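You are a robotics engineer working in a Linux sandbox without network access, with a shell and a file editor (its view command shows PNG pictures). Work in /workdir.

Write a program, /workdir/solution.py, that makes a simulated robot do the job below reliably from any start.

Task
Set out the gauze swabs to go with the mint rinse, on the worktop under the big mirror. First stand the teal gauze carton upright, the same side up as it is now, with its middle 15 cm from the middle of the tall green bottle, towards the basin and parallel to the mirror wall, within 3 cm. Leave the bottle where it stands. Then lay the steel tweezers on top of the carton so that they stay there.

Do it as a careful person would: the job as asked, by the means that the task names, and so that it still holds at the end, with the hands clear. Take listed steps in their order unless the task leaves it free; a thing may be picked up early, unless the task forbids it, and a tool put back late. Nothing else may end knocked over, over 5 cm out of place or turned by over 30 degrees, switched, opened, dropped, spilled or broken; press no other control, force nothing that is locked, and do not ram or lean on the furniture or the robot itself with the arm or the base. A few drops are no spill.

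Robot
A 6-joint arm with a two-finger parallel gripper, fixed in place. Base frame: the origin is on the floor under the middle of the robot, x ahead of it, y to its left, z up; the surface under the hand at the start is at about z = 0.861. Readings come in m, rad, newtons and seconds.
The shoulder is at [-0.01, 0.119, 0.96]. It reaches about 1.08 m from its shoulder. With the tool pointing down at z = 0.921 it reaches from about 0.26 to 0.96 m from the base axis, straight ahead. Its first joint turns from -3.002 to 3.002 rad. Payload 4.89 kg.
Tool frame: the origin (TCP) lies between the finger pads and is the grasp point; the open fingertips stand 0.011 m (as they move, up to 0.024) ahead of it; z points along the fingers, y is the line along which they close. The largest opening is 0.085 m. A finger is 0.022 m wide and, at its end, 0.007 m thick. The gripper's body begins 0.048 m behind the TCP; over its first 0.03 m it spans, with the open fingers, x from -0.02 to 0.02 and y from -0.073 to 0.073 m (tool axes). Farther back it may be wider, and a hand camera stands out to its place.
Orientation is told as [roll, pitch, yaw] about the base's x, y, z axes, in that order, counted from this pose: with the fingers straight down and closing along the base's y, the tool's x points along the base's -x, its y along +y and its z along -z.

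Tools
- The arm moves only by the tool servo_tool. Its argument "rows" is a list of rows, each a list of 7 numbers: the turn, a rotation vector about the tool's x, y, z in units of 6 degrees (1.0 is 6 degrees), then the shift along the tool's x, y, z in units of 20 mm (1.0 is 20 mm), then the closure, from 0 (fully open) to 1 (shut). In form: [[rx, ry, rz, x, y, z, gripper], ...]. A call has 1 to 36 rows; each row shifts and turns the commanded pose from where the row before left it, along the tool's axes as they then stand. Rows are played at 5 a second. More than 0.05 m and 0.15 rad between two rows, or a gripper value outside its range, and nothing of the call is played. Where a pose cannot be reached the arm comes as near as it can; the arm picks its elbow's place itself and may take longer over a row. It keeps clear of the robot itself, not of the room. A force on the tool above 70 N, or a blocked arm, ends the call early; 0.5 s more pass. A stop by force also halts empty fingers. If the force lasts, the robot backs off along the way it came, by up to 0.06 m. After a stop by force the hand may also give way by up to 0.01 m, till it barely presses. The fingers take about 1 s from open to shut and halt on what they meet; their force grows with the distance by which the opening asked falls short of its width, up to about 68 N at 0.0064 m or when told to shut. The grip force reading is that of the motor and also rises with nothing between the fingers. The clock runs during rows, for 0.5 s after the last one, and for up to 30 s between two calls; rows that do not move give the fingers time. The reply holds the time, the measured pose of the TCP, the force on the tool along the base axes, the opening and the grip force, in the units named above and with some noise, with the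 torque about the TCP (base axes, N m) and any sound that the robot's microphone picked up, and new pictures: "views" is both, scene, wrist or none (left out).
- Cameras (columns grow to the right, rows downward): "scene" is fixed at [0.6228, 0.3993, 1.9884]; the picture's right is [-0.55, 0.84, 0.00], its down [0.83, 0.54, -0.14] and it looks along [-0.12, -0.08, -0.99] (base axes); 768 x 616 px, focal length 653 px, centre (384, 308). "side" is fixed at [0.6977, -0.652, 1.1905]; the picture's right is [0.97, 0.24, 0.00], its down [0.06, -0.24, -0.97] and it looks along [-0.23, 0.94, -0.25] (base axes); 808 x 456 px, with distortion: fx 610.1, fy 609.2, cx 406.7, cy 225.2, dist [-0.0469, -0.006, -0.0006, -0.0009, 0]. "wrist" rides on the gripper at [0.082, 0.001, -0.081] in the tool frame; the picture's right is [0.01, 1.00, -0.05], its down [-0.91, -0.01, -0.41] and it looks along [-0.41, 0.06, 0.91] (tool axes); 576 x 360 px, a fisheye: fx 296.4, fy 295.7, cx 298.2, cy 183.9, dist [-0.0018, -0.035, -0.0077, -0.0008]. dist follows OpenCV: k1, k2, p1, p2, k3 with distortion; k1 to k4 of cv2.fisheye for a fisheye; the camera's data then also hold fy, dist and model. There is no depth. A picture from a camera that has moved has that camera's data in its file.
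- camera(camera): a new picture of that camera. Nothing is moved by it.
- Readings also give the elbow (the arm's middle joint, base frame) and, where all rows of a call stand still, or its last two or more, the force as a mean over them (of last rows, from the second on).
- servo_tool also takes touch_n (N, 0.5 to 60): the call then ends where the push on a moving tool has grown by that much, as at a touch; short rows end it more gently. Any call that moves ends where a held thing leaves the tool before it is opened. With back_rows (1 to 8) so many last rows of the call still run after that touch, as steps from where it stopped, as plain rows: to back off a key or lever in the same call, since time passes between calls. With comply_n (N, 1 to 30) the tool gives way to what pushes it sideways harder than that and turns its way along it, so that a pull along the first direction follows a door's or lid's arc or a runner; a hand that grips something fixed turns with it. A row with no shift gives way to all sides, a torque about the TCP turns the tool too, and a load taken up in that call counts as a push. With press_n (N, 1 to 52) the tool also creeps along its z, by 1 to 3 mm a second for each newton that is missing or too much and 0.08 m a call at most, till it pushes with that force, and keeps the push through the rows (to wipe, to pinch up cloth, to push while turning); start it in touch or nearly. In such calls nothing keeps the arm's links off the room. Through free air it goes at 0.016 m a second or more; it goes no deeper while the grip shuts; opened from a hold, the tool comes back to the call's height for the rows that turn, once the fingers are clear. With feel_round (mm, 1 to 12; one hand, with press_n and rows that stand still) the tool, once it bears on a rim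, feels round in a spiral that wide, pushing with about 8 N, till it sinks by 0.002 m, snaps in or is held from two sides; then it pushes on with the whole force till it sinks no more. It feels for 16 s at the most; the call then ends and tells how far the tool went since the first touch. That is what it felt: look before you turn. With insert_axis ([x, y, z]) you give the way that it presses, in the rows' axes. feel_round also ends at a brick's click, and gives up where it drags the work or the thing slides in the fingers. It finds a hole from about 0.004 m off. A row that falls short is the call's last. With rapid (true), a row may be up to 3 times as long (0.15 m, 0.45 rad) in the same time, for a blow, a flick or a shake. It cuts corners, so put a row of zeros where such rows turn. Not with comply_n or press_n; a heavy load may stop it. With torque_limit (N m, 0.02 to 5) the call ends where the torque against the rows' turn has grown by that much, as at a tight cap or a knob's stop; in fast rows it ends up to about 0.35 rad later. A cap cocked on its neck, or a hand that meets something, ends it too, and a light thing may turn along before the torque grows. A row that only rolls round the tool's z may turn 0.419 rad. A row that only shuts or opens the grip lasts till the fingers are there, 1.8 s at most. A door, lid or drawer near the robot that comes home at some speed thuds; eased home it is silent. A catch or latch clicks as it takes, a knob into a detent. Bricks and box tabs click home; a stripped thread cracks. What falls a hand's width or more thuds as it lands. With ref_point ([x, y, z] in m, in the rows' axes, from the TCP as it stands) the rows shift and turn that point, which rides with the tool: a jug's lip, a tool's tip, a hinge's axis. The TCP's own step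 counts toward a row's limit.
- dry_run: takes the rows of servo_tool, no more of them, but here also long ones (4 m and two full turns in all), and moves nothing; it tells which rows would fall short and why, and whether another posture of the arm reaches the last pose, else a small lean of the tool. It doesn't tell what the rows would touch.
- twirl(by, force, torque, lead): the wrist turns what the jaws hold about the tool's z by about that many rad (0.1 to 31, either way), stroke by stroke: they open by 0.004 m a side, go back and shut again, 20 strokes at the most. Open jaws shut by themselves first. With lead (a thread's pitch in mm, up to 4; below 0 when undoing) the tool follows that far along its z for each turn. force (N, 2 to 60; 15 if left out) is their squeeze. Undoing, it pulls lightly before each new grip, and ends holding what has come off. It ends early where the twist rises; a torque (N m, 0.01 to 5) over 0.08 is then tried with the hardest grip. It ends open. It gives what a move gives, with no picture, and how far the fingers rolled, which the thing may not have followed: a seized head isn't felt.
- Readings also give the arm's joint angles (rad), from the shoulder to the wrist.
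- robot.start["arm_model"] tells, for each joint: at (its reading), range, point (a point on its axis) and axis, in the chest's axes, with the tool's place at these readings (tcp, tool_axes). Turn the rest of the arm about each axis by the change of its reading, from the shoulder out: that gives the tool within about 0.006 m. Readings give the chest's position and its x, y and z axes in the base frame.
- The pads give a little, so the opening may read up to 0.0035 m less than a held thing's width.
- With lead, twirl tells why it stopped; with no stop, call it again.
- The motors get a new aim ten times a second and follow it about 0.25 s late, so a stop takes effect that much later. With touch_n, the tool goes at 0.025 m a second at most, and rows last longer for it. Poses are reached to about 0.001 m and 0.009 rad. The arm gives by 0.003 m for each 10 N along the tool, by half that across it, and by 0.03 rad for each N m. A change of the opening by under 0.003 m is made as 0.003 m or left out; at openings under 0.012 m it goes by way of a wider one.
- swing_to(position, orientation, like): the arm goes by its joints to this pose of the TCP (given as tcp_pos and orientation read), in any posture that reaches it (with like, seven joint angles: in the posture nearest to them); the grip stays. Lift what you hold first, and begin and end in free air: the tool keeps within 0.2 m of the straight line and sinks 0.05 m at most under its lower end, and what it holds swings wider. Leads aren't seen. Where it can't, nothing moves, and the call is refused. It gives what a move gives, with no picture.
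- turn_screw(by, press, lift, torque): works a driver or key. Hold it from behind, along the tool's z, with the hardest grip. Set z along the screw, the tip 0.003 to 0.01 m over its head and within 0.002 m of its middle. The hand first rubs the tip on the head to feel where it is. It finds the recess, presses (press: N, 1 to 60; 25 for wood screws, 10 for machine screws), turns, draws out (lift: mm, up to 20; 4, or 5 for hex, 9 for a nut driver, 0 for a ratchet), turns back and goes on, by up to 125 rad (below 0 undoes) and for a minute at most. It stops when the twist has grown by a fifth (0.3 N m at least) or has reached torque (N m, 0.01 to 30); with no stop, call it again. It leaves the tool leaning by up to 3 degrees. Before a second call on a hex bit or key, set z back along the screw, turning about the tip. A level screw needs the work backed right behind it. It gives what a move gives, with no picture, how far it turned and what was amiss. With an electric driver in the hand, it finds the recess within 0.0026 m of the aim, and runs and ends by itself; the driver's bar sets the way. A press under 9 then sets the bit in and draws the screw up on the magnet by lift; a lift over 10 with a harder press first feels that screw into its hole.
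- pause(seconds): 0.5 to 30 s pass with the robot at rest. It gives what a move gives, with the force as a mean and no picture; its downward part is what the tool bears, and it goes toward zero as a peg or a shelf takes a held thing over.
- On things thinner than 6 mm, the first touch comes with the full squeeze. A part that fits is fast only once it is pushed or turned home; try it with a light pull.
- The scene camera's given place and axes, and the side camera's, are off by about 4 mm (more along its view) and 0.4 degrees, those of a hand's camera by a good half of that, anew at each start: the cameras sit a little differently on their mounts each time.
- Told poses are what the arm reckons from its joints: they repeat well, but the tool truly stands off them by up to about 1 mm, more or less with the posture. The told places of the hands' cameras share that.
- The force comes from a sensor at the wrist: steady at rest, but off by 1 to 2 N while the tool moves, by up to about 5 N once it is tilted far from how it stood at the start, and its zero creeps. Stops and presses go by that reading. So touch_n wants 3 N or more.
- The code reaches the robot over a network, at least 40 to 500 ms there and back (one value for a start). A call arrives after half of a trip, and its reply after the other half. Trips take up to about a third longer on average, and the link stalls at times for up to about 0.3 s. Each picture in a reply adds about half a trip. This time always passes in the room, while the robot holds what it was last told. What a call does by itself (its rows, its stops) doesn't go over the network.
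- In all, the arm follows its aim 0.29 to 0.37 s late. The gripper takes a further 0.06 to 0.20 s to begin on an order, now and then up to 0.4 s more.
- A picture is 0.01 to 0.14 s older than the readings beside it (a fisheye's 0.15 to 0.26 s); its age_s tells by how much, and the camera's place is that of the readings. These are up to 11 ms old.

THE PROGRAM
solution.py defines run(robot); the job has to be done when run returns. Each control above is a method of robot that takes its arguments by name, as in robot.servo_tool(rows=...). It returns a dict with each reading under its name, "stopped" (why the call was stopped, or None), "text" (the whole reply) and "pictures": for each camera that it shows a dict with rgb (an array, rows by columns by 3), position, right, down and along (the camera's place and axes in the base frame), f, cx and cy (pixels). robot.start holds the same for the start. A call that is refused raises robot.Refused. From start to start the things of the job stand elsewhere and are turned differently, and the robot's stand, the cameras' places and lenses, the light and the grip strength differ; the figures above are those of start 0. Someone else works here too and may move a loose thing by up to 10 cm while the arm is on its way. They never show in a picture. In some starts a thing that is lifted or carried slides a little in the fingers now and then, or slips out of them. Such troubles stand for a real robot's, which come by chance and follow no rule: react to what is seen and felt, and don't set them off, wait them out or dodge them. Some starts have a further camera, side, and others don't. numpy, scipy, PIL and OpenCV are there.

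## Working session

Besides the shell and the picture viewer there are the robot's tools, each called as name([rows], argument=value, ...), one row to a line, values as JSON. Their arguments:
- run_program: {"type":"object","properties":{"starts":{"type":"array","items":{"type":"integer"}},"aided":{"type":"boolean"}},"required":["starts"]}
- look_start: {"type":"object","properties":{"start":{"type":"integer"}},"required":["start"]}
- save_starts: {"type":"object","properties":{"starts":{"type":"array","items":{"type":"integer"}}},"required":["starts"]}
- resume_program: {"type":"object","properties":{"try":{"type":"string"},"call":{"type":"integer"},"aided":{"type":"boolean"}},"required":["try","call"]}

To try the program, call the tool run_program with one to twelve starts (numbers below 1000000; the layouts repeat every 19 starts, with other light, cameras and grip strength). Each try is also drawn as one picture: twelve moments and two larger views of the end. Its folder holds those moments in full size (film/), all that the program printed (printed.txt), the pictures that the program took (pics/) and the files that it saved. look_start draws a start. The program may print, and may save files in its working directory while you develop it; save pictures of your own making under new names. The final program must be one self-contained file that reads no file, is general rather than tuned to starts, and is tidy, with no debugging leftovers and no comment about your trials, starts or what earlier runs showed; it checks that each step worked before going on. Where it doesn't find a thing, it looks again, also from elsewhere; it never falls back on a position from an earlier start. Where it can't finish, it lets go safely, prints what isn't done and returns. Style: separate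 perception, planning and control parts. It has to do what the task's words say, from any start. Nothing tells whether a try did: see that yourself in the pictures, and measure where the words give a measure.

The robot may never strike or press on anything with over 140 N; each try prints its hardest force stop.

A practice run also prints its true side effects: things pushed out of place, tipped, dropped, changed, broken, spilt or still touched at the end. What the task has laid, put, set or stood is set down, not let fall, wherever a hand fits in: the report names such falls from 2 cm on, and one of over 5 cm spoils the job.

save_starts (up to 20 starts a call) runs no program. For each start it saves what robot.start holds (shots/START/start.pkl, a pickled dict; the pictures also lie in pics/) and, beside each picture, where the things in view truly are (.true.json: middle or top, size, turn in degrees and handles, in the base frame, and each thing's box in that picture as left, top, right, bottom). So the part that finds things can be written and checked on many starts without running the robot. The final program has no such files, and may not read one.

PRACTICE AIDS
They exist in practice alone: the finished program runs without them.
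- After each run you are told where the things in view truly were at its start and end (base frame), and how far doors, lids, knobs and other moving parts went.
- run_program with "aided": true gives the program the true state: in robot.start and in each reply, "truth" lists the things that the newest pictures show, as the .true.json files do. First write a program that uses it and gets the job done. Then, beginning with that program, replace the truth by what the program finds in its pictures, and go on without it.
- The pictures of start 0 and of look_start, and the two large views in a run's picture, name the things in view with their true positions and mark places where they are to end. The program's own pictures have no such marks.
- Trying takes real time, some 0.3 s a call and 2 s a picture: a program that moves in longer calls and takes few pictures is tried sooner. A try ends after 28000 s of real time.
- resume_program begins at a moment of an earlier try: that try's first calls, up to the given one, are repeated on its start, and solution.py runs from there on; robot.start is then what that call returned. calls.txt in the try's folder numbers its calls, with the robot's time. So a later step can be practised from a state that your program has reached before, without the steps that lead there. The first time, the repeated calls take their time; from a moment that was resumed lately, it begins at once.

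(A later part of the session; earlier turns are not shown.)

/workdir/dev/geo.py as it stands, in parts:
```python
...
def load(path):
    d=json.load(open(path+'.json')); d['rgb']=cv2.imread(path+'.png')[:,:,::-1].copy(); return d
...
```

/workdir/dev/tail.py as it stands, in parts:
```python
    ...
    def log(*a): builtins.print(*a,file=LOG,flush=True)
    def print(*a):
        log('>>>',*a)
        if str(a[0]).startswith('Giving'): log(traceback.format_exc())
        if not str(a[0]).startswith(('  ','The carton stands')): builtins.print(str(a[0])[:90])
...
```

run_program(starts=[0,1,3,5,7,12,14,16], aided=true)

```text
start 0: the program ran to its end; ended at 223 s after 100 calls; force stops 0; side effects: st gauze box broken; picture: runs/008_start0/film.png
truly, at the start (base frame, m): gauze box middle [0.419, 0.56, 0.891], turned 7.0 degrees; mirror worktop top [0.582, 0.289, 0.861], turned 7.0 degrees; tweezers middle [0.605, 0.039, 0.865], turned 146.0 degrees; mint rinse bottle middle [0.682, 0.499, 0.956], turned 7.0 degrees; mirror cabinet top drawer middle [0.537, 0.257, 0.715], slid to 0.0 (shut 0.0, open 0.36)
truly, at the end (base frame, m): gauze box middle [0.699, 0.354, 0.891], turned 7.0 degrees; mirror worktop top [0.582, 0.289, 0.861], turned 7.0 degrees; tweezers middle [0.694, 0.35, 0.925], turned -173.0 degrees; mint rinse bottle middle [0.682, 0.499, 0.956], turned 7.0 degrees; glove box middle [0.931, 0.486, 1.187], turned -83.0 degrees; putty base tub middle [0.966, 0.359, 0.952], turned -83.0 degrees; polishing paste tub middle [0.951, 0.488, 0.937], turned -83.0 degrees; glass cabinet left door middle [0.815, 0.658, 1.026], slid to 0.0 (shut 0.0, open 0.72); bond dropper bottle middle [0.913, 0.645, 1.19], turned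 -83.0 degrees; alcohol bottle middle [0.935, 0.627, 0.984], turned -83.0 degrees; putty catalyst tub middle [0.994, 0.121, 0.952], turned -83.0 degrees
truly, parts that move: mirror cabinet top drawer slides from 0 (shut) to 360 (open) mm: 0 at the start, 0 to 0 on the way, 0 at the end; glass cabinet left door slides from 0 (shut) to 720 (open) mm: 0 at the start, 0 to 0 on the way, 0 at the end; glass cabinet right door slides from 0 (shut) to 720 (open) mm: 0 at the start, 0 to 0 on the way, 0 at the end
Looking again, because the fingers did not close on the tweezers.
Done: the carton stands beside the bottle and the tweezers lie on it.

start 1: the program ran to its end; ended at 155 s after 80 calls; force stops 0; side effects: none; picture: runs/008_start1/film.png
truly, at the start (base frame, m): gauze box middle [0.734, 0.431, 0.888], turned 3.0 degrees; mirror worktop top [0.625, 0.265, 0.858], turned 3.0 degrees; tweezers middle [0.581, 0.026, 0.862], turned 5.0 degrees; sensor lead middle [0.611, -0.32, 0.861]; x-ray sensor middle [0.62, -0.33, 0.861], turned 40.0 degrees; glass cabinet right door middle [0.944, -0.244, 1.023], slid to 0.0 (shut 0.0, open 0.72)
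truly, at the end (base frame, m): gauze box middle [0.694, 0.128, 0.888], turned 3.0 degrees; mirror worktop top [0.625, 0.265, 0.858], turned 3.0 degrees; tweezers middle [0.694, 0.128, 0.922], turned 3.0 degrees; mint rinse bottle middle [0.684, 0.281, 0.953], turned 3.0 degrees; putty catalyst tub middle [1.026, 0.073, 0.948], turned -87.0 degrees; eugenol dropper bottle middle [1.014, -0.058, 1.187], turned -87.0 degrees; putty base tub middle [1.012, 0.313, 0.948], turned -87.0 degrees; bur stand middle [1.018, -0.138, 1.17], turned -87.0 degrees; mirror cabinet top drawer middle [0.578, 0.235, 0.712], slid to 0.0 (shut 0.0, open 0.36); glove box middle [0.984, 0.441, 1.184], turned -87.0 degrees; glass cabinet left door middle [0.884, 0.516, 1.023], slid to 0.1029 (shut 0.0, open 0.72); mask box middle [1.036, -0.106, 0.951], turned -87.0 degrees
truly, parts that move: glass cabinet right door slides from 0 (shut) to 720 (open) mm: 0 at the start, 0 to 0 on the way, 0 at the end; glass cabinet left door slides from 0 (shut) to 720 (open) mm: 102.9 at the start, 102.9 to 102.9 on the way, 102.9 at the end; corner cabinet top drawer slides from 0 (shut) to 360 (open) mm: 0 at the start, 0 to 0 on the way, 0 at the end; mirror cabinet top drawer slides from 0 (shut) to 360 (open) mm: 0 at the start, 0 to 0 on the way, 0 at the end; mirror cabinet second drawer slides from 0 (shut) to 360 (open) mm: 0 at the start, 0 to 0 on the way, 0 at the end; hygiene trolley top drawer slides from 0 (shut) to 310 (open) mm: 0 at the start, 0 to 0 on the way, 0 at the end; hygiene trolley fourth drawer slides from 0 (shut) to 310 (open) mm: 0 at the start, 0 to 0 on the way, 0 at the end
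Done: the carton stands beside the bottle and the tweezers lie on it.

start 3: the program ran to its end; ended at 421 s after 211 calls; force stops 0; side effects: none; picture: runs/008_start3/film.png
truly, at the start (base frame, m): gauze box middle [0.571, 0.331, 0.9], turned 0.0 degrees; mirror worktop top [0.636, 0.166, 0.87], turned 0.0 degrees; tweezers middle [0.668, -0.165, 0.874], turned -45.0 degrees
truly, at the end (base frame, m): gauze box middle [0.674, 0.005, 0.9], turned -1.0 degrees; mirror worktop top [0.636, 0.166, 0.87], turned 0.0 degrees; tweezers middle [0.674, 0.006, 0.934], turned -1.0 degrees; mint rinse bottle middle [0.674, 0.154, 0.965], turned 0.0 degrees; eugenol dropper bottle middle [1.006, -0.178, 1.199], turned -90.0 degrees; putty base tub middle [0.985, 0.217, 0.96], turned -32.0 degrees; putty catalyst tub middle [1.049, -0.065, 0.96], turned -129.0 degrees; bur stand middle [1.007, -0.258, 1.182], turned -90.0 degrees
truly, parts that move: mirror cabinet second drawer slides from 0 (shut) to 360 (open) mm: 53.1 at the start, 53.1 to 53.1 on the way, 53.1 at the end; glass cabinet left door slides from 0 (shut) to 720 (open) mm: 0 at the start, 0 to 0 on the way, 0 at the end; corner cabinet top drawer slides from 0 (shut) to 360 (open) mm: 27.6 at the start, 27.6 to 27.6 on the way, 27.6 at the end; glass cabinet right door slides from 0 (shut) to 720 (open) mm: 0 at the start, 0 to 0 on the way, 0 at the end
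Looking again, because the fingers did not close on the tweezers.
Looking again, because a move fell short (stopped in row 10: the held thing left the tool;
Done: the carton stands beside the bottle and the tweezers lie on it.

start 5: the program ran to its end; ended at 201 s after 103 calls; force stops 0; side effects: none; picture: runs/008_start5/film.png
truly, at the start (base frame, m): gauze box middle [0.428, 0.37, 0.888], turned 5.0 degrees; mirror worktop top [0.587, 0.231, 0.858], turned 5.0 degrees; tweezers middle [0.519, -0.098, 0.862], turned -69.0 degrees; mint rinse bottle middle [0.512, 0.272, 0.953], turned 5.0 degrees; mirror cabinet top drawer middle [0.488, 0.196, 0.712], slid to 0.0529 (shut 0.0, open 0.36)
truly, at the end (base frame, m): gauze box middle [0.524, 0.12, 0.888], turned 5.0 degrees; mirror worktop top [0.587, 0.231, 0.858], turned 5.0 degrees; tweezers middle [0.526, 0.121, 0.922], turned 5.0 degrees; mint rinse bottle middle [0.512, 0.272, 0.953], turned 5.0 degrees; mirror cabinet top drawer middle [0.488, 0.196, 0.712], slid to 0.0529 (shut 0.0, open 0.36)
truly, parts that move: mirror cabinet top drawer slides from 0 (shut) to 360 (open) mm: 52.9 at the start, 52.9 to 52.9 on the way, 52.9 at the end; glass cabinet left door slides from 0 (shut) to 720 (open) mm: 0 at the start, 0 to 0 on the way, 0 at the end; corner cabinet top drawer slides from 0 (shut) to 360 (open) mm: 0 at the start, 0 to 0 on the way, 0 at the end; mirror cabinet second drawer slides from 0 (shut) to 360 (open) mm: 55 at the start, 55 to 55 on the way, 55 at the end; hygiene trolley top drawer slides from 0 (shut) to 310 (open) mm: 0 at the start, 0 to 0 on the way, 0 at the end; glass cabinet right door slides from 0 (shut) to 720 (open) mm: 0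 at the start, 0 to 0 on the way, 0 at the end; hygiene trolley fourth drawer slides from 0 (shut) to 310 (open) mm: 0 at the start, 0 to 0 on the way, 0 at the end; hygiene trolley third drawer slides from 0 (shut) to 310 (open) mm: 0 at the start, 0 to 0 on the way, 0 at the end
Looking again, because a move fell short (stopped in row 8: the held thing left the tool; 
Done: the carton stands beside the bottle and the tweezers lie on it.

start 7: the program ran to its end; ended at 345 s after 189 calls; force stops 0; side effects: none; picture: runs/008_start7/film.png
truly, at the start (base frame, m): gauze box middle [0.59, 0.45, 0.887], turned -2.0 degrees; mirror worktop top [0.586, 0.206, 0.857], turned -2.0 degrees; tweezers middle [0.467, -0.115, 0.861], turned -168.0 degrees; mint rinse bottle middle [0.721, 0.441, 0.952], turned -2.0 degrees; mirror cabinet top drawer middle [0.509, 0.181, 0.711], slid to 0.0276 (shut 0.0, open 0.36)
truly, at the end (base frame, m): gauze box middle [0.721, 0.291, 0.887], turned -2.0 degrees; mirror worktop top [0.586, 0.206, 0.857], turned -2.0 degrees; tweezers middle [0.717, 0.292, 0.921], turned 178.0 degrees; mint rinse bottle middle [0.721, 0.441, 0.952], turned -2.0 degrees; glove box middle [0.96, 0.349, 1.183], turned -92.0 degrees; glass cabinet left door middle [0.87, 0.536, 1.022], slid to 0.0 (shut 0.0, open 0.72); putty base tub middle [0.976, 0.219, 0.948], turned -92.0 degrees; polishing paste tub middle [0.98, 0.348, 0.933], turned -92.0 degrees; bond dropper bottle middle [0.965, 0.509, 1.186], turned -92.0 degrees; alcohol bottle middle [0.984, 0.488, 0.98], turned -92.0 degrees; saline bottle middle [0.968, 0.599, 1.223], turned -92.0 degrees; gum gel bottle middle [0.987, 0.568, 0.968], turned -92.0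 degrees; putty catalyst tub middle [0.968, -0.021, 0.948], turned -92.0 degrees
truly, parts that move: mirror cabinet top drawer slides from 0 (shut) to 360 (open) mm: 27.6 at the start, 27.6 to 27.6 on the way, 27.6 at the end; glass cabinet left door slides from 0 (shut) to 720 (open) mm: 0 at the start, 0 to 0 on the way, 0 at the end; glass cabinet right door slides from 0 (shut) to 720 (open) mm: 0 at the start, 0 to 0 on the way, 0 at the end; corner cabinet second drawer slides from 0 (shut) to 360 (open) mm: 38.6 at the start, 38.6 to 38.6 on the way, 38.6 at the end
Looking again, because a move fell short (stopped in row 9: the held thing left the tool; 
Done: the carton stands beside the bottle and the tweezers lie on it.

start 12: the program ran to its end; ended at 178 s after 85 calls; force stops 0; side effects: none; picture: runs/008_start12/film.png
truly, at the start (base frame, m): gauze box middle [0.837, 0.268, 0.883], turned -5.0 degrees; mirror worktop top [0.634, 0.105, 0.853], turned -5.0 degrees; tweezers middle [0.746, -0.288, 0.857], turned -68.0 degrees; x-ray sensor middle [0.533, -0.448, 0.857], turned -5.0 degrees; sensor lead middle [0.529, -0.45, 0.856]; hygiene trolley top drawer middle [0.526, -0.326, 0.684], slid to 0.0 (shut 0.0, open 0.31)
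truly, at the end (base frame, m): gauze box middle [0.504, 0.046, 0.883], turned -5.0 degrees; mirror worktop top [0.634, 0.105, 0.853], turned -5.0 degrees; tweezers middle [0.506, 0.044, 0.917], turned -4.0 degrees; mint rinse bottle middle [0.508, 0.2, 0.948], turned -5.0 degrees
truly, parts that move: hygiene trolley top drawer slides from 0 (shut) to 310 (open) mm: 0 at the start, 0 to 0 on the way, 0 at the end; glass cabinet left door slides from 0 (shut) to 720 (open) mm: 0 at the start, 0 to 0 on the way, 0 at the end; glass cabinet right door slides from 0 (shut) to 720 (open) mm: 0 at the start, 0 to 0 on the way, 0 at the end; setting timer button slides from 0 (shut) to 3 (open) mm: -0 at the start, -0 to -0 on the way, -0 at the end
Done: the carton stands beside the bottle and the tweezers lie on it.

start 14: the program ran to its end; ended at 150 s after 81 calls; force stops 0; side effects: none; picture: runs/008_start14/film.png
truly, at the start (base frame, m): gauze box middle [0.582, 0.566, 0.89], turned 6.0 degrees; mirror worktop top [0.557, 0.239, 0.86], turned 6.0 degrees; tweezers middle [0.637, -0.079, 0.864], turned 116.0 degrees; mint rinse bottle middle [0.743, 0.274, 0.955], turned 6.0 degrees
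truly, at the end (base frame, m): gauze box middle [0.763, 0.122, 0.89], turned 5.0 degrees; mirror worktop top [0.557, 0.239, 0.86], turned 6.0 degrees; tweezers middle [0.741, 0.118, 0.924], turned -175.0 degrees; mint rinse bottle middle [0.743, 0.274, 0.955], turned 6.0 degrees; putty catalyst tub middle [0.965, 0.063, 0.95], turned -84.0 degrees; eugenol dropper bottle middle [0.958, -0.068, 1.189], turned -84.0 degrees; putty base tub middle [0.941, 0.302, 0.95], turned -84.0 degrees; bur stand middle [0.966, -0.148, 1.172], turned -84.0 degrees; glove box middle [0.908, 0.43, 1.186], turned -84.0 degrees; mask box middle [0.983, -0.116, 0.953], turned -84.0 degrees; glass cabinet left door middle [0.806, 0.489, 1.025], slid to 0.1143 (shut 0.0, open 0.72); polishing paste tub middle [0.928, 0.432, 0.935], turned -84.0 degrees; glass cabinet right door middle [0.896, -0.256, 1.025], slid to 0.0 (shut 0.0, open 0.72); bond dropper bottle middle [0.974, -0.227, 1.189], turned -84.0 degrees
truly, parts that move: glass cabinet left door slides from 0 (shut) to 720 (open) mm: 114.3 at the start, 114.3 to 114.3 on the way, 114.3 at the end; mirror cabinet top drawer slides from 0 (shut) to 360 (open) mm: 0 at the start, 0 to 0 on the way, 0 at the end; corner cabinet top drawer slides from 0 (shut) to 360 (open) mm: 0 at the start, 0 to 0 on the way, 0 at the end; mirror cabinet second drawer slides from 0 (shut) to 360 (open) mm: 0 at the start, 0 to 0 on the way, 0 at the end; hygiene trolley top drawer slides from 0 (shut) to 310 (open) mm: 0 at the start, 0 to 0 on the way, 0 at the end; glass cabinet right door slides from 0 (shut) to 720 (open) mm: 0 at the start, 0 to 0 on the way, 0 at the end; hygiene trolley fourth drawer slides from 0 (shut) to 310 (open) mm: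 0 at the start, 0 to 0 on the way, 0 at the end; hygiene trolley third drawer slides from 0 (shut) to 310 (open) mm: 0 at the start, 0 to 0 on the way, 0 at the end
Done: the carton stands beside the bottle and the tweezers lie on it.

start 16: the program ran to its end; ended at 317 s after 159 calls; force stops 0; side effects: none; picture: runs/008_start16/film.png
truly, at the start (base frame, m): gauze box middle [0.456, 0.566, 0.89], turned -3.0 degrees; mirror worktop top [0.608, 0.191, 0.86], turned -3.0 degrees; tweezers middle [0.431, -0.112, 0.864], turned 105.0 degrees; sensor lead middle [0.521, -0.397, 0.863]; mint rinse bottle middle [0.432, 0.189, 0.955], turned -3.0 degrees; x-ray sensor middle [0.528, -0.405, 0.863], turned 50.0 degrees; glass cabinet right door middle [0.867, -0.351, 1.025], slid to 0.0 (shut 0.0, open 0.72); eugenol dropper bottle middle [0.958, -0.174, 1.189], turned -93.0 degrees; bur stand middle [0.953, -0.254, 1.172], turned -93.0 degrees
truly, at the end (base frame, m): gauze box middle [0.423, 0.04, 0.89], turned -3.0 degrees; mirror worktop top [0.608, 0.191, 0.86], turned -3.0 degrees; tweezers middle [0.418, 0.041, 0.924], turned 177.0 degrees; mint rinse bottle middle [0.432, 0.189, 0.955], turned -3.0 degrees; mirror cabinet top drawer middle [0.558, 0.166, 0.714], slid to 0.0 (shut 0.0, open 0.36)
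truly, parts that move: glass cabinet right door slides from 0 (shut) to 720 (open) mm: 0 at the start, 0 to 0 on the way, 0 at the end; glass cabinet left door slides from 0 (shut) to 720 (open) mm: 0 at the start, 0 to 0 on the way, 0 at the end; corner cabinet top drawer slides from 0 (shut) to 360 (open) mm: 35.6 at the start, 35.6 to 35.6 on the way, 35.6 at the end; mirror cabinet top drawer slides from 0 (shut) to 360 (open) mm: 0 at the start, 0 to 0 on the way, 0 at the end; corner cabinet second drawer slides from 0 (shut) to 360 (open) mm: 0 at the start, 0 to 0 on the way, 0 at the end; mirror cabinet second drawer slides from 0 (shut) to 360 (open) mm: 0 at the start, 0 to 0 on the way, 0 at the end; hygiene trolley top drawer slides from 0 (shut) to 310 (open) mm: 0 at the start, 0 to 0 on the way, 0 at the end; hygiene trolley fourth drawer slides from 0 (shut) to 310 (open) mm: 0 at the start, 0 to 0 on the way, 0 at the end
Looking again, because things are no longer where they were.
Looking again, because the carton slid in the fingers.
Looking again, because the carton slid in the fingers.
Looking again, because a move fell short (stopped in row 6: the held thing left the tool; 
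Done: the carton stands beside the bottle and the tweezers lie on it.
```

```bash
cd /workdir && cat > dev/sq.sh <<'E'
for f in $@; do echo -n "$f: "; awk '/\[6.0\]/{f=1;printf " || ";next} f&&/ n2 /{printf "%s %s %s, ",$(NF-2),$(NF-1),$NF;next} {f=0}' $f/log.txt; echo; done
E
bash dev/sq.sh runs/007* runs/008*; echo; awk '/\[6.0\]/{f=1} f' runs/008_start0/log.txt | grep -v -e "'wrist'" -e LOOK -e ' slid '| tr -s ' ' | cut -c1-130
```

```text
runs/007_start13:  || a0.0633 w0.0641 g0.0, a0.0601 w0.0599 g0.6, left the tool, left the tool, a0.0537 w0.0553 g14.2, a0.0537 w0.0553 g14.1,  || a0.0605 w0.0608 g0.1, a0.0573 w0.0576 g0.0, a0.0541 w0.0556 g12.6, a0.0541 w0.0556 g12.4, 
runs/007_start2:  || a0.0629 w0.0632 g0.1, a0.0597 w0.06 g0.5, a0.0565 w0.0592 g8.6, a0.0565 w0.0592 g8.9, 
runs/007_start4:  || a0.0632 w0.0627 g0.1, a0.0600 w0.0601 g0.5, a0.0568 w0.0587 g15.2, a0.0568 w0.0587 g15.3, 
runs/007_start6:  || a0.0625 w0.0628 g0.7, a0.0593 w0.0601 g1.1, a0.0561 w0.0588 g12.4, a0.0561 w0.0588 g13.1,  || a0.0629 w0.0632 g0.1, a0.0597 w0.0605 g0.6, a0.0565 w0.0588 g11.7, a0.0565 w0.0588 g11.8, 
runs/008_start0:  || a0.0617 w0.0619 g0.0, left the tool, a0.0585 w0.0588 g0.1, tool ['heard: crack'], a0.0553 w0.0559 g0.1, a0.0521 w0.0543 g14.4, a0.0521 w0.0543 g14.1, 
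runs/008_start1:  || a0.0634 w0.0641 g0.0, a0.0602 w0.0608 g0.1, a0.0570 w0.0596 g6.8, a0.0570 w0.0596 g7.0, 
runs/008_start12:  || a0.0624 w0.0629 g0.0, a0.0592 w0.0599 g3.9, a0.0592 w0.0599 g3.9, a0.0560 w0.0591 g13.7, a0.0560 w0.0591 g14.0, 
runs/008_start14:  || a0.0631 w0.0632 g0.1, a0.0599 w0.0605 g0.0, a0.0567 w0.0589 g14.6, a0.0567 w0.0589 g13.9, 
runs/008_start16:  || a0.0627 w0.0632 g0.1, a0.0595 w0.0601 g2.0, a0.0595 w0.0601 g2.4, a0.0563 w0.0593 g11.3, a0.0563 w0.0593 g11.3,  || a0.0628 w0.0632 g0.0, a0.0596 w0.0603 g0.0, a0.0564 w0.0593 g12.2, a0.0564 w0.0593 g11.9,  || a0.0626 w0.0632 g0.1, a0.0594 w0.0601 g1.9, a0.0594 w0.0601 g1.1, a0.0562 w0.0588 g13.7, a0.0562 w0.0588 g14.5, 
runs/008_start3:  || a0.0626 w0.0632 g0.0, a0.0594 w0.0595 g2.6, a0.0594 w0.0595 g2.2, a0.0562 w0.0589 g15.8, a0.0562 w0.0589 g15.9,  || a0.0626 w0.0632 g0.0, a0.0594 w0.0601 g0.4, a0.0562 w0.0589 g13.4, a0.0562 w0.0589 g14.0,  || a0.0624 w0.0623 g0.0, a0.0592 w0.0601 g1.7, a0.0592 w0.0601 g1.4, a0.0560 w0.0589 g15.2, a0.0560 w0.0589 g15.0, 
runs/008_start5:  || a0.0624 w0.0619 g0.0, a0.0592 w0.0595 g1.5, a0.0560 w0.0588 g13.5, a0.0560 w0.0588 g13.9, 
runs/008_start7:  || a0.0636 w0.0635 g0.0, a0.0604 w0.0607 g0.0, a0.0572 w0.0592 g7.3, a0.0572 w0.0592 g7.4,  || a0.0639 w0.064 g0.1, a0.0607 w0.0607 g0.1, a0.0575 w0.0592 g5.9, a0.0575 w0.0592 g6.6,  || a0.0634 w0.064 g0.0, a0.0602 w0.0607 g0.0, a0.0570 w0.0592 g10.3, a0.0570 w0.0592 g9.8, 

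 t73.7 n9 [6.0] [ 0.415 0.559 0.9 0.115 -0.004] F[0.4, 0.6, 0.3] a0.0850 w0.0853 g0.1 
 t75.5 n2 [ 0.415 0.559 0.9 0.115 -0.004] F[0.2, 0.8, 0.4] a0.0617 w0.0619 g0.0 
 t77.8 n2 [ 0.415 0.559 0.9 0.115 -0.004] F[0.3, 1.0, 0.0] a0.0585 w0.0619 g1.1 ST 2: the held thing left the tool 
 t79.2 n2 [ 0.415 0.559 0.9 0.115 -0.002] F[0.1, 0.8, 0.0] a0.0585 w0.0588 g0.1 
 t81.2 n2 [ 0.415 0.559 0.9 0.115 -0.002] F[0.1, 0.9, 0.0] a0.0553 w0.0556 g0.1 ST 2: the held thing left the tool ['heard: crack'
 t82.5 n2 [ 0.415 0.559 0.9 0.115 -0.002] F[0.4, 0.9, 0.3] a0.0553 w0.0559 g0.1 
 t83.9 n2 [ 0.415 0.559 0.901 0.115 -0.002] F[0.1, 0.9, 1.6] a0.0521 w0.0543 g14.4 
 t85.2 n2 [ 0.415 0.559 0.901 0.115 -0.002] F[0.0, 0.8, 1.9] a0.0521 w0.0543 g14.1 
 t88.3 n4 [ 0.415 0.559 0.922 0.115 -0.004] F[0.6, 0.3, -0.7] a0.0521 w0.0543 g14.0 
 t93.9 n16 [ 0.564 0.414 0.923 0.115 -0.002] F[0.4, 0.9, -0.7] a0.0521 w0.0543 g13.7 
 t99.0 n13 [ 0.694 0.348 0.923 0.115 -0.002] F[-0.4, 0.2, -0.6] a0.0521 w0.0543 g13.4 
 t102.7 n1 [ 0.694 0.348 0.923 0.115 -0.002] F[0.6, 0.8, -0.2] a0.0521 w0.0543 g14.6 
 t104.5 n4 [3.5] [0.694 0.348 0.908 0.106 0. ] F[0.4, 0.6, -0.3] a0.0521 w0.0543 g14.1 
 t107.0 n10 [3.5] [ 0.694 0.348 0.901 0.106 -0.002] F[0.8, 0.7, 0.7] a0.0521 w0.0543 g14.0 ST 9: touch 
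 t108.1 n1 [0.693 0.348 0.902 0.106 0. ] F[0.6, 0.5, 0.0] a0.0521 w0.0543 g14.0 
 t109.9 n6 [3.5] [ 0.694 0.348 0.901 0.106 -0.002] F[0.6, 0.4, 0.4] a0.0521 w0.0543 g13.7 ST 5: touch 
 t111.6 n2 [ 0.694 0.348 0.901 0.115 -0.002] F[0.5, 0.9, 0.4] a0.0823 w0.0827 g0.1 
 t114.8 n11 [ 0.693 0.348 1.111 0.115 -0.002] F[0.9, 0.9, -0.4] a0.0823 w0.0827 g0.0 
>>> The carton stands 2 mm from its goal.
 t120.3 n12 [ 0.609 0.046 1.111 0.107 -0.004] F[0.9, 0.4, 0.0] a0.0823 w0.0827 g0.1 
 t124.6 n2 [ 0.609 0.047 1.111 0.107 -0.004] F[1.4, 0.6, 0.2] a0.0420 w0.0429 g0.1 
 t127.3 n9 [ 0.607 0.04 1.111 -0.553 -0.002] F[0.9, 0.8, 0.7] a0.0420 w0.0429 g0.0 
 t132.1 n7 [ 0.607 0.041 0.947 -0.552 -0.002] F[0.5, 0.9, 0.6] a0.0420 w0.0429 g0.1 
 t135.0 n1 [ 0.607 0.042 0.932 -0.552 0.005] F[0.8, 0.8, 0.4] a0.0420 w0.0429 g0.0 
 t137.2 n6 [3.5] [ 0.607 0.041 0.902 -0.56 -0.003] F[0.8, 0.7, 0.9] a0.0420 w0.0429 g0.1 
 t141.3 n21 [3.5] [ 0.606 0.042 0.883 -0.56 -0.001] F[1.1, 1.0, 1.0] a0.0420 w0.0429 g0.1 ST 17: touch 
 t142.5 n1 [ 0.607 0.041 0.885 -0.56 -0.001] F[0.8, 0.7, 0.3] a0.0420 w0.0429 g0.1 
 t144.2 n9 [3.5] [ 0.607 0.041 0.883 -0.56 -0.001] F[0.9, 0.5, 0.4] a0.0420 w0.0429 g0.1 ST 4: touch 
 t145.3 n1 [ 0.606 0.042 0.886 -0.56 -0.001] F[0.2, 0.9, -0.2] a0.0420 w0.0429 g0.2 
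 t148.3 n2 [ 0.607 0.041 0.886 -0.561 0.005] F[0.4, 0.9, 0.1] a0.0210 w0.0208 g0.1 
 t150.1 n2 [ 0.607 0.041 0.886 -0.561 0.005] F[0.4, 0.7, 0.4] a0.0020 w0.0013 g0.1 
>>> Looking again, because the fingers did not close on the tweezers.
 t151.8 n2 [ 0.607 0.041 0.886 -0.561 0.005] F[0.3, 0.7, 0.1] a0.0293 w0.0291 g0.0 
 t155.2 n12 [ 0.607 0.042 1.111 -0.561 0.005] F[0.8, 0.6, 0.1] a0.0293 w0.0291 g0.1 
 t158.5 n12 [ 0.693 0.348 1.11 0.114 -0.005] F[1.1, 0.3, 0.6] a0.0293 w0.0291 g0.0 
>>> The carton stands 2 mm from its goal.
 t163.5 n9 [0.677 0.109 1.111 0.112 0.002] F[0.8, 0.5, 0.1] a0.0293 w0.0291 g0.0 
 t167.7 n2 [0.677 0.109 1.111 0.112 0.002] F[1.1, 0.6, 0.2] a0.0420 w0.0424 g0.1 
 t170.2 n8 [ 0.675 0.105 1.111 -0.515 0.005] F[1.0, 0.7, 0.5] a0.0420 w0.0424 g0.0 
 t175.6 n7 [ 0.675 0.105 0.947 -0.513 -0.002] F[0.6, 0.7, 0.8] a0.0420 w0.0424 g0.0 
 t178.5 n1 [ 0.675 0.107 0.931 -0.522 -0.002] F[0.8, 0.6, 0.1] a0.0420 w0.0424 g0.1 
 t180.7 n6 [3.5] [ 0.674 0.107 0.903 -0.522 -0.004] F[0.9, 0.3, 0.8] a0.0420 w0.0424 g0.1 
 t184.5 n21 [3.5] [ 0.675 0.107 0.883 -0.522 -0.002] F[1.0, -0.1, 1.5] a0.0420 w0.0424 g0.3 ST 15: touch 
 t185.6 n1 [ 0.675 0.106 0.885 -0.522 -0.004] F[0.5, 0.3, 0.3] a0.0420 w0.0424 g0.1 
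 t187.1 n9 [3.5] [ 0.675 0.107 0.883 -0.522 0.005] F[0.6, 0.6, 0.6] a0.0420 w0.0424 g0.0 ST 4: touch 
 t188.3 n1 [ 0.675 0.107 0.886 -0.522 0.005] F[0.3, 0.4, 0.5] a0.0420 w0.0424 g0.1 
 t191.4 n2 [ 0.675 0.107 0.886 -0.529 0.005] F[0.3, 0.9, 0.1] a0.0210 w0.0213 g0.2 
 t193.3 n2 [ 0.675 0.107 0.886 -0.529 0.005] F[0.7, 1.0, 0.2] a0.0020 w0.0172 g67.8 
 t194.7 n2 [ 0.675 0.107 0.886 -0.529 0.005] F[0.8, 0.9, 1.3] a0.0020 w0.0172 g68.0 
 t196.4 n4 [ 0.675 0.106 0.908 -0.529 0.005] F[0.6, 0.8, 0.0] a0.0020 w0.0169 g67.0 
 t201.0 n9 [ 0.702 0.222 0.908 -0.01 0.003] F[0.0, 0.0, 0.1] a0.0020 w0.0169 g67.1 
 t206.2 n12 [0.695 0.348 0.967 0.106 0. ] F[1.0, 0.2, -0.1] a0.0020 w0.0169 g67.8 
 t209.7 n1 [0.696 0.347 0.965 0.106 0. ] F[1.2, -0.1, 0.3] a0.0020 w0.0169 g67.3 
 t211.4 n4 [3.5] [0.695 0.346 0.95 0.107 0.008] F[0.8, 0.3, 0.4] a0.0020 w0.0169 g67.4 
 t213.5 n10 [3.5] [0.695 0.347 0.946 0.106 0.005] F[0.7, 0.1, 6.9] a0.0020 w0.0169 g67.5 ST 7: touch 
 t214.7 n1 [0.695 0.347 0.948 0.107 0.002] F[0.6, 0.8, 0.5] a0.0020 w0.0169 g67.6 
 t216.7 n8 [3.5] [0.695 0.347 0.945 0.107 0.002] F[1.2, 0.7, 2.4] a0.0020 w0.0169 g67.9 ST 6: touch 
 t218.5 n2 [0.695 0.347 0.945 0.107 0.008] F[0.9, 0.3, 0.1] a0.0449 w0.0445 g0.1 
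 t221.2 n9 [0.695 0.346 1.111 0.107 0.007] F[0.7, 1.1, 0.7] a0.0449 w0.0445 g0.1 
>>> top 0.26018435
>>> The carton stands 3 mm from its goal.
>>> Done: the carton stands beside the bottle and the tweezers lie on it.
Room(height=np.float64(0.86105), yaw=0.10821041362364843, wall=0.8710000000000002) [ 0.108 -0.994] [0.582, 0.289, 0.861]
```

```bash
cd /workdir && grep -n -A9 '\[6.0\]' runs/007_start13/log.txt | head -9 | tr -s ' ' | cut -c1-150; grep -n '73.7' runs/008_start0/calls.txt; cat > solution.py <<'E'
import numpy as np
def run(robot):
    LOG=open('log.txt','w'); t=[robot.start['time']]
    def g(w,n=2):
        d=robot.servo_tool(rows=[[0,0,0,0,0,0,1-w/0.085]]*n)
        print(f"{w:.4f} dt{d['time']-t[0]:.1f} w{d['gripper_width']} g{d['gripper_force']}",'LEFT' if d['stopped'] else '','crack' if 'crack' in d['text'] else '',file=LOG,end=' | '); t[0]=d['time']
    for k in range(20):
        g(0.0711); g(0.0679); g(0.0647); g(0.0615); print(file=LOG)
    for w in np.arange(0.0602,0.0559,-0.0002):
        g(0.075); g(w); g(w); print(file=LOG)
    g(0.085)
E
```

```text
36: t62.6 n9 [6.0] [ 0.751 0.461 0.904 0.077 -0.139] F[0.0, 0.0, -0.1] a0.0850 w0.0851 g0.1 
37- t64.3 n2 [ 0.751 0.461 0.904 0.077 -0.139] F[-0.1, 0.0, 0.1] a0.0633 w0.0641 g0.0 
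38- t65.5 n2 [ 0.751 0.461 0.905 0.077 -0.139] F[-0.2, 0.6, 0.6] a0.0601 w0.0599 g0.6 
39- t67.4 n2 [ 0.751 0.461 0.904 0.077 -0.139] F[-0.3, 0.1, 0.3] a0.0569 w0.0583 g9.3 ST 2: the held thing left the tool 
40- t68.3 n2 [ 0.751 0.461 0.904 0.077 -0.139] F[-0.5, 0.3, 0.5] a0.0569 w0.0583 g0.9 ST 2: the held thing left the tool 
41- t69.6 n2 [ 0.751 0.461 0.905 0.077 -0.139] F[-0.3, 0.3, 1.0] a0.0537 w0.0553 g14.2 
42- t70.9 n2 [ 0.751 0.461 0.905 0.077 -0.139] F[-0.1, 0.5, 0.7] a0.0537 w0.0553 g14.1 
43- t72.0 n1 ['wrist'] [ 0.751 0.461 0.905 0.077 -0.139] F[-0.5, 0.5, 1.1] a0.0537 w0.0553 g14.0 
44- t73.8 n4 [ 0.751 0.461 0.926 0.077 -0.139] F[-0.2, 0.2, -1.2] a0.0537 w0.0553 g14.1 
27:27 73.7 s servo_tool
```

resume_program(try="008_start0", call=27)

```text
start 0: the program ran to its end; ended at 297 s after 147 calls; force stops 0; side effects: the hand isn't clear of st gauze box; picture: runs/009_start0/film.png
truly, at the start (base frame, m): gauze box middle [0.419, 0.56, 0.891], turned 7.0 degrees; mirror worktop top [0.582, 0.289, 0.861], turned 7.0 degrees; tweezers middle [0.605, 0.039, 0.865], turned 146.0 degrees; mint rinse bottle middle [0.682, 0.499, 0.956], turned 7.0 degrees; mirror cabinet top drawer middle [0.537, 0.257, 0.715], slid to 0.0 (shut 0.0, open 0.36)
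truly, at the end (base frame, m): gauze box middle [0.419, 0.559, 0.891], turned 7.0 degrees; mirror worktop top [0.582, 0.289, 0.861], turned 7.0 degrees; tweezers middle [0.605, 0.039, 0.865], turned 146.0 degrees; mint rinse bottle middle [0.682, 0.499, 0.956], turned 7.0 degrees; glass cabinet left door middle [0.815, 0.658, 1.026], slid to 0.0 (shut 0.0, open 0.72)
truly, parts that move: mirror cabinet top drawer slides from 0 (shut) to 360 (open) mm: 0 at the start, 0 to 0 on the way, 0 at the end; glass cabinet left door slides from 0 (shut) to 720 (open) mm: 0 at the start, 0 to 0 on the way, 0 at the end; corner cabinet top drawer slides from 0 (shut) to 360 (open) mm: 0 at the start, 0 to 0 on the way, 0 at the end; mirror cabinet second drawer slides from 0 (shut) to 360 (open) mm: 0 at the start, 0 to 0 on the way, 0 at the end; corner cabinet second drawer slides from 0 (shut) to 360 (open) mm: 0 at the start, 0 to 0 on the way, 0 at the end
```

```bash
cd /workdir && cat runs/009_start0/log.txt
```

```text
0.0711 dt1.8 w0.0712 g0.1   | 0.0679 dt1.3 w0.0681 g0.1   | 0.0647 dt1.4 w0.0653 g0.1   | 0.0615 dt1.3 w0.0619 g0.0   | 
0.0711 dt2.0 w0.0712 g0.2   | 0.0679 dt1.3 w0.0681 g0.2   | 0.0647 dt1.3 w0.0653 g0.0   | 0.0615 dt1.4 w0.0619 g0.1   | 
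0.0711 dt1.5 w0.0712 g0.1   | 0.0679 dt1.4 w0.0681 g0.0   | 0.0647 dt1.3 w0.0653 g0.0   | 0.0615 dt1.4 w0.0619 g0.1   | 
0.0711 dt1.7 w0.0712 g0.0   | 0.0679 dt1.4 w0.0681 g0.1   | 0.0647 dt1.3 w0.0653 g0.0   | 0.0615 dt1.4 w0.0619 g0.1   | 
0.0711 dt1.5 w0.0712 g0.0   | 0.0679 dt1.4 w0.0681 g0.2   | 0.0647 dt1.3 w0.0653 g0.1   | 0.0615 dt1.4 w0.0619 g0.0   | 
0.0711 dt1.5 w0.0712 g0.1   | 0.0679 dt1.4 w0.0681 g0.2   | 0.0647 dt1.3 w0.0653 g0.1   | 0.0615 dt1.3 w0.0619 g0.0   | 
0.0711 dt1.6 w0.0712 g0.0   | 0.0679 dt1.4 w0.0681 g0.1   | 0.0647 dt1.3 w0.0653 g0.1   | 0.0615 dt1.3 w0.0619 g0.0   | 
0.0711 dt1.6 w0.0712 g0.0   | 0.0679 dt1.4 w0.0681 g0.1   | 0.0647 dt1.3 w0.0653 g0.0   | 0.0615 dt1.4 w0.0619 g0.1   | 
0.0711 dt1.7 w0.0712 g0.1   | 0.0679 dt1.3 w0.0681 g0.0   | 0.0647 dt1.4 w0.0653 g0.0   | 0.0615 dt1.4 w0.0619 g0.1   | 
0.0711 dt1.5 w0.0712 g0.0   | 0.0679 dt1.4 w0.0681 g0.1   | 0.0647 dt1.3 w0.0653 g0.0   | 0.0615 dt1.4 w0.0619 g0.1   | 
0.0711 dt1.5 w0.0712 g0.0   | 0.0679 dt1.4 w0.0681 g0.1   | 0.0647 dt1.3 w0.0653 g0.2   | 0.0615 dt1.3 w0.0619 g0.0   | 
0.0711 dt1.8 w0.0712 g0.0   | 0.0679 dt1.3 w0.0681 g0.1   | 0.0647 dt1.4 w0.0653 g0.0   | 0.0615 dt1.3 w0.0619 g0.1   | 
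0.0711 dt1.8 w0.0712 g0.1   | 0.0679 dt1.4 w0.0681 g0.2   | 0.0647 dt1.3 w0.0653 g0.0   | 0.0615 dt1.3 w0.0619 g0.0   | 
0.0711 dt1.6 w0.0712 g0.1   | 0.0679 dt1.4 w0.0681 g0.1   | 0.0647 dt1.3 w0.0653 g0.1   | 0.0615 dt1.4 w0.0619 g0.0   | 
0.0711 dt1.7 w0.0712 g0.0   | 0.0679 dt1.3 w0.0681 g0.0   | 0.0647 dt1.4 w0.0653 g0.1   | 0.0615 dt1.3 w0.0619 g0.0   | 
0.0711 dt1.6 w0.0712 g0.1   | 0.0679 dt1.3 w0.0681 g0.1   | 0.0647 dt1.4 w0.0653 g0.1   | 0.0615 dt1.3 w0.0619 g0.1   | 
0.0711 dt1.8 w0.0712 g0.0   | 0.0679 dt1.3 w0.0681 g0.1   | 0.0647 dt1.4 w0.0653 g0.1   | 0.0615 dt1.4 w0.0619 g0.2   | 
0.0711 dt1.5 w0.0712 g0.0   | 0.0679 dt1.4 w0.0681 g0.1   | 0.0647 dt2.0 w0.0653 g0.0   | 0.0615 dt1.3 w0.0619 g0.1   | 
0.0711 dt1.6 w0.0712 g0.0   | 0.0679 dt1.4 w0.0681 g0.0   | 0.0647 dt1.3 w0.0653 g0.0   | 0.0615 dt1.3 w0.0619 g0.0   | 
0.0711 dt1.6 w0.0712 g0.0   | 0.0679 dt1.4 w0.0681 g0.1   | 0.0647 dt1.3 w0.0653 g0.0   | 0.0615 dt2.1 w0.0619 g0.2   | 
0.0750 dt1.6 w0.0751 g0.1   | 0.0602 dt1.8 w0.0601 g0.1   | 0.0602 dt1.3 w0.0601 g0.0   | 
0.0750 dt1.8 w0.0751 g0.0   | 0.0600 dt1.7 w0.0601 g0.1   | 0.0600 dt1.4 w0.0601 g0.1   | 
0.0750 dt1.6 w0.0751 g0.1   | 0.0598 dt1.7 w0.0601 g0.1   | 0.0598 dt1.4 w0.0601 g0.1   | 
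0.0750 dt1.7 w0.0751 g0.0   | 0.0596 dt1.6 w0.0603 g0.0   | 0.0596 dt1.3 w0.0603 g0.0   | 
0.0750 dt1.8 w0.0751 g0.0   | 0.0594 dt1.7 w0.0595 g2.4   | 0.0594 dt1.3 w0.0595 g2.7   | 
0.0750 dt1.8 w0.0757 g0.1   | 0.0592 dt1.7 w0.0601 g0.9   | 0.0592 dt1.4 w0.0601 g1.1   | 
0.0750 dt1.7 w0.0749 g0.0   | 0.0590 dt1.8 w0.0595 g4.4   | 0.0590 dt1.3 w0.0595 g4.4   | 
0.0750 dt1.8 w0.0757 g0.0   | 0.0588 dt1.8 w0.0601 g1.7   | 0.0588 dt1.3 w0.0601 g1.8   | 
0.0750 dt1.6 w0.0757 g0.0   | 0.0586 dt1.7 w0.0595 g4.1   | 0.0586 dt1.4 w0.0595 g4.0   | 
0.0750 dt1.7 w0.0751 g0.1   | 0.0584 dt1.8 w0.0595 g5.8   | 0.0584 dt1.3 w0.0595 g5.5   | 
0.0750 dt1.8 w0.0751 g0.1   | 0.0582 dt1.8 w0.0595 g6.6   | 0.0582 dt1.3 w0.0595 g6.4   | 
0.0750 dt1.8 w0.0751 g0.1   | 0.0580 dt1.7 w0.0595 g6.3   | 0.0580 dt1.4 w0.0595 g6.2   | 
0.0750 dt1.7 w0.0751 g0.0   | 0.0578 dt2.2 w0.0655 g1.2 LEFT  | 0.0578 dt1.4 w0.058 g0.0   | 
0.0750 dt1.7 w0.0751 g0.0   | 0.0576 dt1.7 w0.058 g0.0   | 0.0576 dt1.4 w0.058 g0.0   | 
0.0750 dt1.8 w0.0751 g0.1   | 0.0574 dt1.7 w0.0572 g0.1   | 0.0574 dt1.3 w0.0572 g0.1   | 
0.0750 dt1.8 w0.0751 g0.1   | 0.0572 dt1.6 w0.0572 g0.0   | 0.0572 dt1.3 w0.0572 g0.0   | 
0.0750 dt1.8 w0.0751 g0.0   | 0.0570 dt1.7 w0.0572 g0.1   | 0.0570 dt1.3 w0.0572 g0.0   | 
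0.0750 dt1.8 w0.0751 g0.0   | 0.0568 dt1.7 w0.0572 g0.1   | 0.0568 dt1.4 w0.0572 g0.1   | 
0.0750 dt1.7 w0.0751 g0.0   | 0.0566 dt1.8 w0.0572 g0.0   | 0.0566 dt1.3 w0.0572 g0.1   | 
0.0750 dt1.8 w0.0751 g0.1   | 0.0564 dt1.8 w0.0564 g1.7   | 0.0564 dt1.3 w0.0564 g0.9   | 
0.0750 dt1.7 w0.0751 g0.1   | 0.0562 dt1.8 w0.0564 g0.9   | 0.0562 dt1.4 w0.0564 g0.9   | 
0.0750 dt1.7 w0.0757 g0.0   | 0.0560 dt1.8 w0.0564 g0.4   | 0.0560 dt1.3 w0.0564 g0.2   | 
0.0850 dt2.0 w0.0853 g0.0   | 
```

```bash
cd /workdir && cat > solution.py <<'E'
import numpy as np, pickle
def run(robot):
    R=[]; t=[robot.start['time']]; s=[1]
    def g(tag,w,n=1,move=0):
        s[0]*=-1
        d=robot.servo_tool(rows=[[0,0,0,0,0,move*s[0],1-w/0.085]]*n)
        R.append((tag,w,d['time']-t[0],d['gripper_width'],d['gripper_force'],d['stopped'])); t[0]=d['time']
    for k in range(12):
        for mv in (0.1,0):
            g('o',0.08,3); g('o',0.08,3)
            for w in np.arange(0.08,0.03,-0.0032)[1:]:
                g(f'small{mv}',w,1,mv)
                if abs(R[-1][3]-w)>0.0013:
                    for _ in range(3): g('after',w,1,mv)
    for k in range(25):
        for mv in (0.1,0):
            g('o',0.08,5)
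            for w in (0.068,0.056,0.044,0.032):
                g(f'big{mv}',w,1,mv)
                if abs(R[-1][3]-w)>0.0013:
                    for _ in range(3): g('after',w,1,mv)
    pickle.dump(R,open('g.pkl','wb'))
    d=robot.camera(camera='wrist'); print(list(d))
    d=robot.dry_run(rows=[[0,0,0,0,0,0,0]]); print(list(d))
E
```

```text
(no output)
```

resume_program(try="007_start2", call=1)

```text
start 2: the program ran to its end; ended at 937 s after 660 calls; force stops 0; side effects: none; picture: runs/010_start2/film.png
truly, at the start (base frame, m): gauze box middle [0.488, 0.439, 0.883], turned 7.0 degrees; mirror worktop top [0.618, 0.31, 0.853], turned 7.0 degrees; tweezers middle [0.55, 0.175, 0.857], turned 32.0 degrees; sensor lead middle [0.618, -0.279, 0.856]; x-ray sensor middle [0.617, -0.285, 0.857], turned -8.0 degrees
truly, at the end (base frame, m): gauze box middle [0.488, 0.439, 0.883], turned 7.0 degrees; mirror worktop top [0.618, 0.31, 0.853], turned 7.0 degrees; tweezers middle [0.55, 0.175, 0.857], turned 32.0 degrees
['stopped', 'text', 'taken', 'pictures']
['stopped', 'text', 'every row is in reach', 'pictures']
```

```bash
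cd /workdir && cat > dev/g.py <<'E'
import pickle,sys,numpy as np,collections
R=pickle.load(open(sys.argv[1]+'/g.pkl','rb'))
for tag in sorted({r[0] for r in R}-{'o','after'}):
    X=[r for r in R if r[0]==tag]; print(tag,len(X),sorted(collections.Counter(round(r[2],1) for r in X).items()))
for i,r in enumerate(R):
    if r[0] not in('o','after') and abs(r[3]-r[1])>0.0013: print(r[0],round(r[1],4),[(round(q[2],1),round(1000*float(q[3]-q[1]),1),q[4]) for q in R[i:i+4]])
E
python3 dev/g.py runs/010_start2
```

```text
big0 100 [(1.0, 35), (1.1, 7), (1.2, 46), (1.3, 8), (1.4, 1), (1.5, 1), (1.6, 1), (1.9, 1)]
big0.1 100 [(0.8, 2), (0.9, 3), (1.3, 13), (1.4, 82)]
small0 180 [(0.8, 3), (0.9, 5), (1.3, 27), (1.4, 139), (1.5, 4), (1.6, 1), (1.7, 1)]
small0.1 180 [(0.8, 4), (0.9, 2), (1.3, 25), (1.4, 148), (1.6, 1)]
```

```bash
cd /workdir && python3 - <<'E'
import pickle
R=pickle.load(open('runs/010_start2/g.pkl','rb'))
print([r for r in R if r[5]])
print([(i,r[0],round(r[1],4),round(r[2],1),r[3]) for i,r in enumerate(R) if r[0]!='o' and (r[2]<0.95 or r[2]>1.45)])
E
cat > solution.py <<'E'
import numpy as np
def run(robot):
    LOG=open('log.txt','w'); t=[robot.start['time']]
    def g(w,n=2):
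        d=robot.servo_tool(rows=[[0,0,0,0,0,0,1-w/0.085]]*n); dt=d['time']-t[0]; t[0]=d['time']
        return f"{dt:.1f}/{1000*d['gripper_width']:.1f}/{d['gripper_force']}"+(' LEFT' if d['stopped'] else '')+(' crack' if 'crack' in d['text'] else ''),d
    for a,b in ((0.064,0.0590),(0.064,0.0586),(0.064,0.0582),(0.064,0.0578),(0.064,0.0565)):
        print('\n',a,b,file=LOG)
        for k in range(45):
            g(a); s,d=g(b); print(s,end=' ',file=LOG)
            if d['stopped'] or d['gripper_force']>18:
                print('\nEVENT',[g(b,1)[0] for _ in range(4)],file=LOG); g(0.085); return
    g(0.085)
E
```

```text
[]
[(28, 'small0', np.float64(0.048), 0.8, 0.0476), (48, 'small0.1', np.float64(0.0384), 0.9, 0.0392), (50, 'small0.1', np.float64(0.032), 0.9, 0.032), (56, 'small0', np.float64(0.0672), 0.9, 0.068), (63, 'small0', np.float64(0.0448), 1.5, 0.0452), (76, 'small0.1', np.float64(0.0576), 0.8, 0.058), (91, 'small0', np.float64(0.064), 0.8, 0.064), (92, 'small0', np.float64(0.0608), 1.7, 0.0608), (101, 'small0', np.float64(0.032), 1.6, 0.032), (114, 'small0.1', np.float64(0.0448), 0.8, 0.0448), (157, 'small0', np.float64(0.0704), 1.5, 0.0704), (166, 'small0', np.float64(0.0416), 0.8, 0.0416), (190, 'small0', np.float64(0.0736), 1.5, 0.074), (217, 'small0.1', np.float64(0.0416), 0.8, 0.0412), (232, 'small0', np.float64(0.048), 0.9, 0.0484), (244, 'small0.1', np.float64(0.064), 1.6, 0.0648), (300, 'small0', np.float64(0.048), 0.9, 0.048), (329, 'small0', np.float64(0.064), 1.5, 0.064), (331, 'small0', np.float64(0.0576), 0.9, 0.058), (364, 'small0', np.float64(0.0608), 0.9, 0.0612), (388, 'small0.1', np.float64(0.0384), 0.8, 0.038), (432, 'big0.1', 0.032, 0.8, 0.032), (471, 'big0.1', 0.044, 0.9, 0.0444), (502, 'big0.1', 0.032, 0.8, 0.0316), (536, 'big0', 0.044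, 1.9, 0.044), (552, 'big0.1', 0.032, 0.9, 0.0324), (577, 'big0', 0.032, 1.5, 0.032), (585, 'big0', 0.056, 1.6, 0.056), (642, 'big0.1', 0.032, 0.9, 0.032)]
```

resume_program(try="008_start0", call=27)

```text
start 0: the program ran to its end; ended at 278 s after 131 calls; force stops 0; side effects: the hand isn't clear of st gauze box; picture: runs/011_start0/film.png
truly, at the start (base frame, m): gauze box middle [0.419, 0.56, 0.891], turned 7.0 degrees; mirror worktop top [0.582, 0.289, 0.861], turned 7.0 degrees; tweezers middle [0.605, 0.039, 0.865], turned 146.0 degrees; mint rinse bottle middle [0.682, 0.499, 0.956], turned 7.0 degrees; mirror cabinet top drawer middle [0.537, 0.257, 0.715], slid to 0.0 (shut 0.0, open 0.36)
truly, at the end (base frame, m): gauze box middle [0.419, 0.559, 0.891], turned 7.0 degrees; mirror worktop top [0.582, 0.289, 0.861], turned 7.0 degrees; tweezers middle [0.605, 0.039, 0.865], turned 146.0 degrees; mint rinse bottle middle [0.682, 0.499, 0.956], turned 7.0 degrees; glass cabinet left door middle [0.815, 0.658, 1.026], slid to 0.0 (shut 0.0, open 0.72)
truly, parts that move: mirror cabinet top drawer slides from 0 (shut) to 360 (open) mm: 0 at the start, 0 to 0 on the way, 0 at the end; glass cabinet left door slides from 0 (shut) to 720 (open) mm: 0 at the start, 0 to 0 on the way, 0 at the end
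```

```bash
cd /workdir && cat $(ls -d runs/*_start0 | tail -1)/log.txt
```

```text
 0.064 0.059
1.5/59.5/3.2 1.6/60.1/1.2 1.6/59.5/3.6 1.5/60.1/1.6 1.5/60.1/1.0 1.6/59.5/4.2 1.5/60.1/1.0 1.5/59.5/5.2 1.5/59.5/1.6 1.5/60.1/0.8 1.5/59.5/3.5 1.5/60.1/1.8 1.5/59.5/4.1 1.5/59.5/1.9 1.5/60.1/0.6 1.5/59.5/3.5 1.5/60.1/2.3 1.6/59.5/4.3 1.6/59.5/2.1 1.6/60.1/1.3 1.6/59.5/3.9 1.6/60.1/1.7 1.6/59.5/4.2 1.6/59.5/2.1 1.6/60.1/1.1 1.6/59.5/4.7 1.6/60.1/1.5 1.5/59.5/4.6 1.6/59.5/2.4 1.6/60.1/1.2 1.6/59.5/4.5 1.6/60.1/2.0 1.8/59.5/4.3 1.6/59.5/1.8 1.6/60.1/0.4 1.6/59.5/4.0 1.5/60.1/1.4 1.6/59.5/4.2 1.6/60.1/2.1 1.9/60.1/1.6 1.5/59.5/4.0 1.5/60.1/1.4 1.5/59.5/4.5 1.6/60.1/1.8 1.6/60.1/1.1 
 0.064 0.0586
1.6/59.5/4.2 1.5/59.5/5.7 1.5/59.5/2.6 1.6/59.5/4.6 1.6/59.5/6.0 1.5/59.5/2.8 1.5/59.5/4.8 1.5/59.5/6.2 1.5/59.5/3.4 1.5/59.5/5.1 1.5/59.5/6.1 1.6/59.5/2.6 1.5/59.5/5.6 1.6/59.5/6.2 1.5/59.5/2.5 1.6/59.5/5.0 1.6/59.5/5.8 2.1/68.4/0.0 LEFT 
EVENT ['1.1/58.5/0.0', '1.2/58.5/0.1', '1.1/58.5/0.0', '1.2/58.5/0.1']
```

```bash
cd /workdir && cat > dev/gx.py <<'E'
import numpy as np
def run(robot):
    LOG=open('log.txt','w'); t=[robot.start['time']]
    def g(w,n=2):
        d=robot.servo_tool(rows=[[0,0,0,0,0,0,1-w/0.085]]*n); dt=d['time']-t[0]; t[0]=d['time']
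        return f"{dt:.1f}/{1000*d['gripper_width']:.1f}/{d['gripper_force']}"+(' LEFT' if d['stopped'] else '')+(' crack' if 'crack' in d['text'] else ''),d,dt
    for a,b,N in PLAN:
        print('\n',a,b,file=LOG); G=[];D=[]
        for k in range(N):
            g(a); s,d,dt=g(b); G.append(d['gripper_force']); D.append(round(dt,1))
            if d['stopped'] or d['gripper_force']>22:
                print('\nEVENT',k,s,[g(b,1)[0] for _ in range(3)],file=LOG); break
        print(np.percentile(G,[0,10,50,90,100]),G[-4:],np.unique(D,return_counts=True),file=LOG)
        if len(G)<N: break
    g(0.085)
E
(cat dev/gx.py; echo "PLAN=((0.066,0.0606,130),(0.066,0.0592,130),(0.066,0.057,60))") > solution.py
```

```text
(no output)
```

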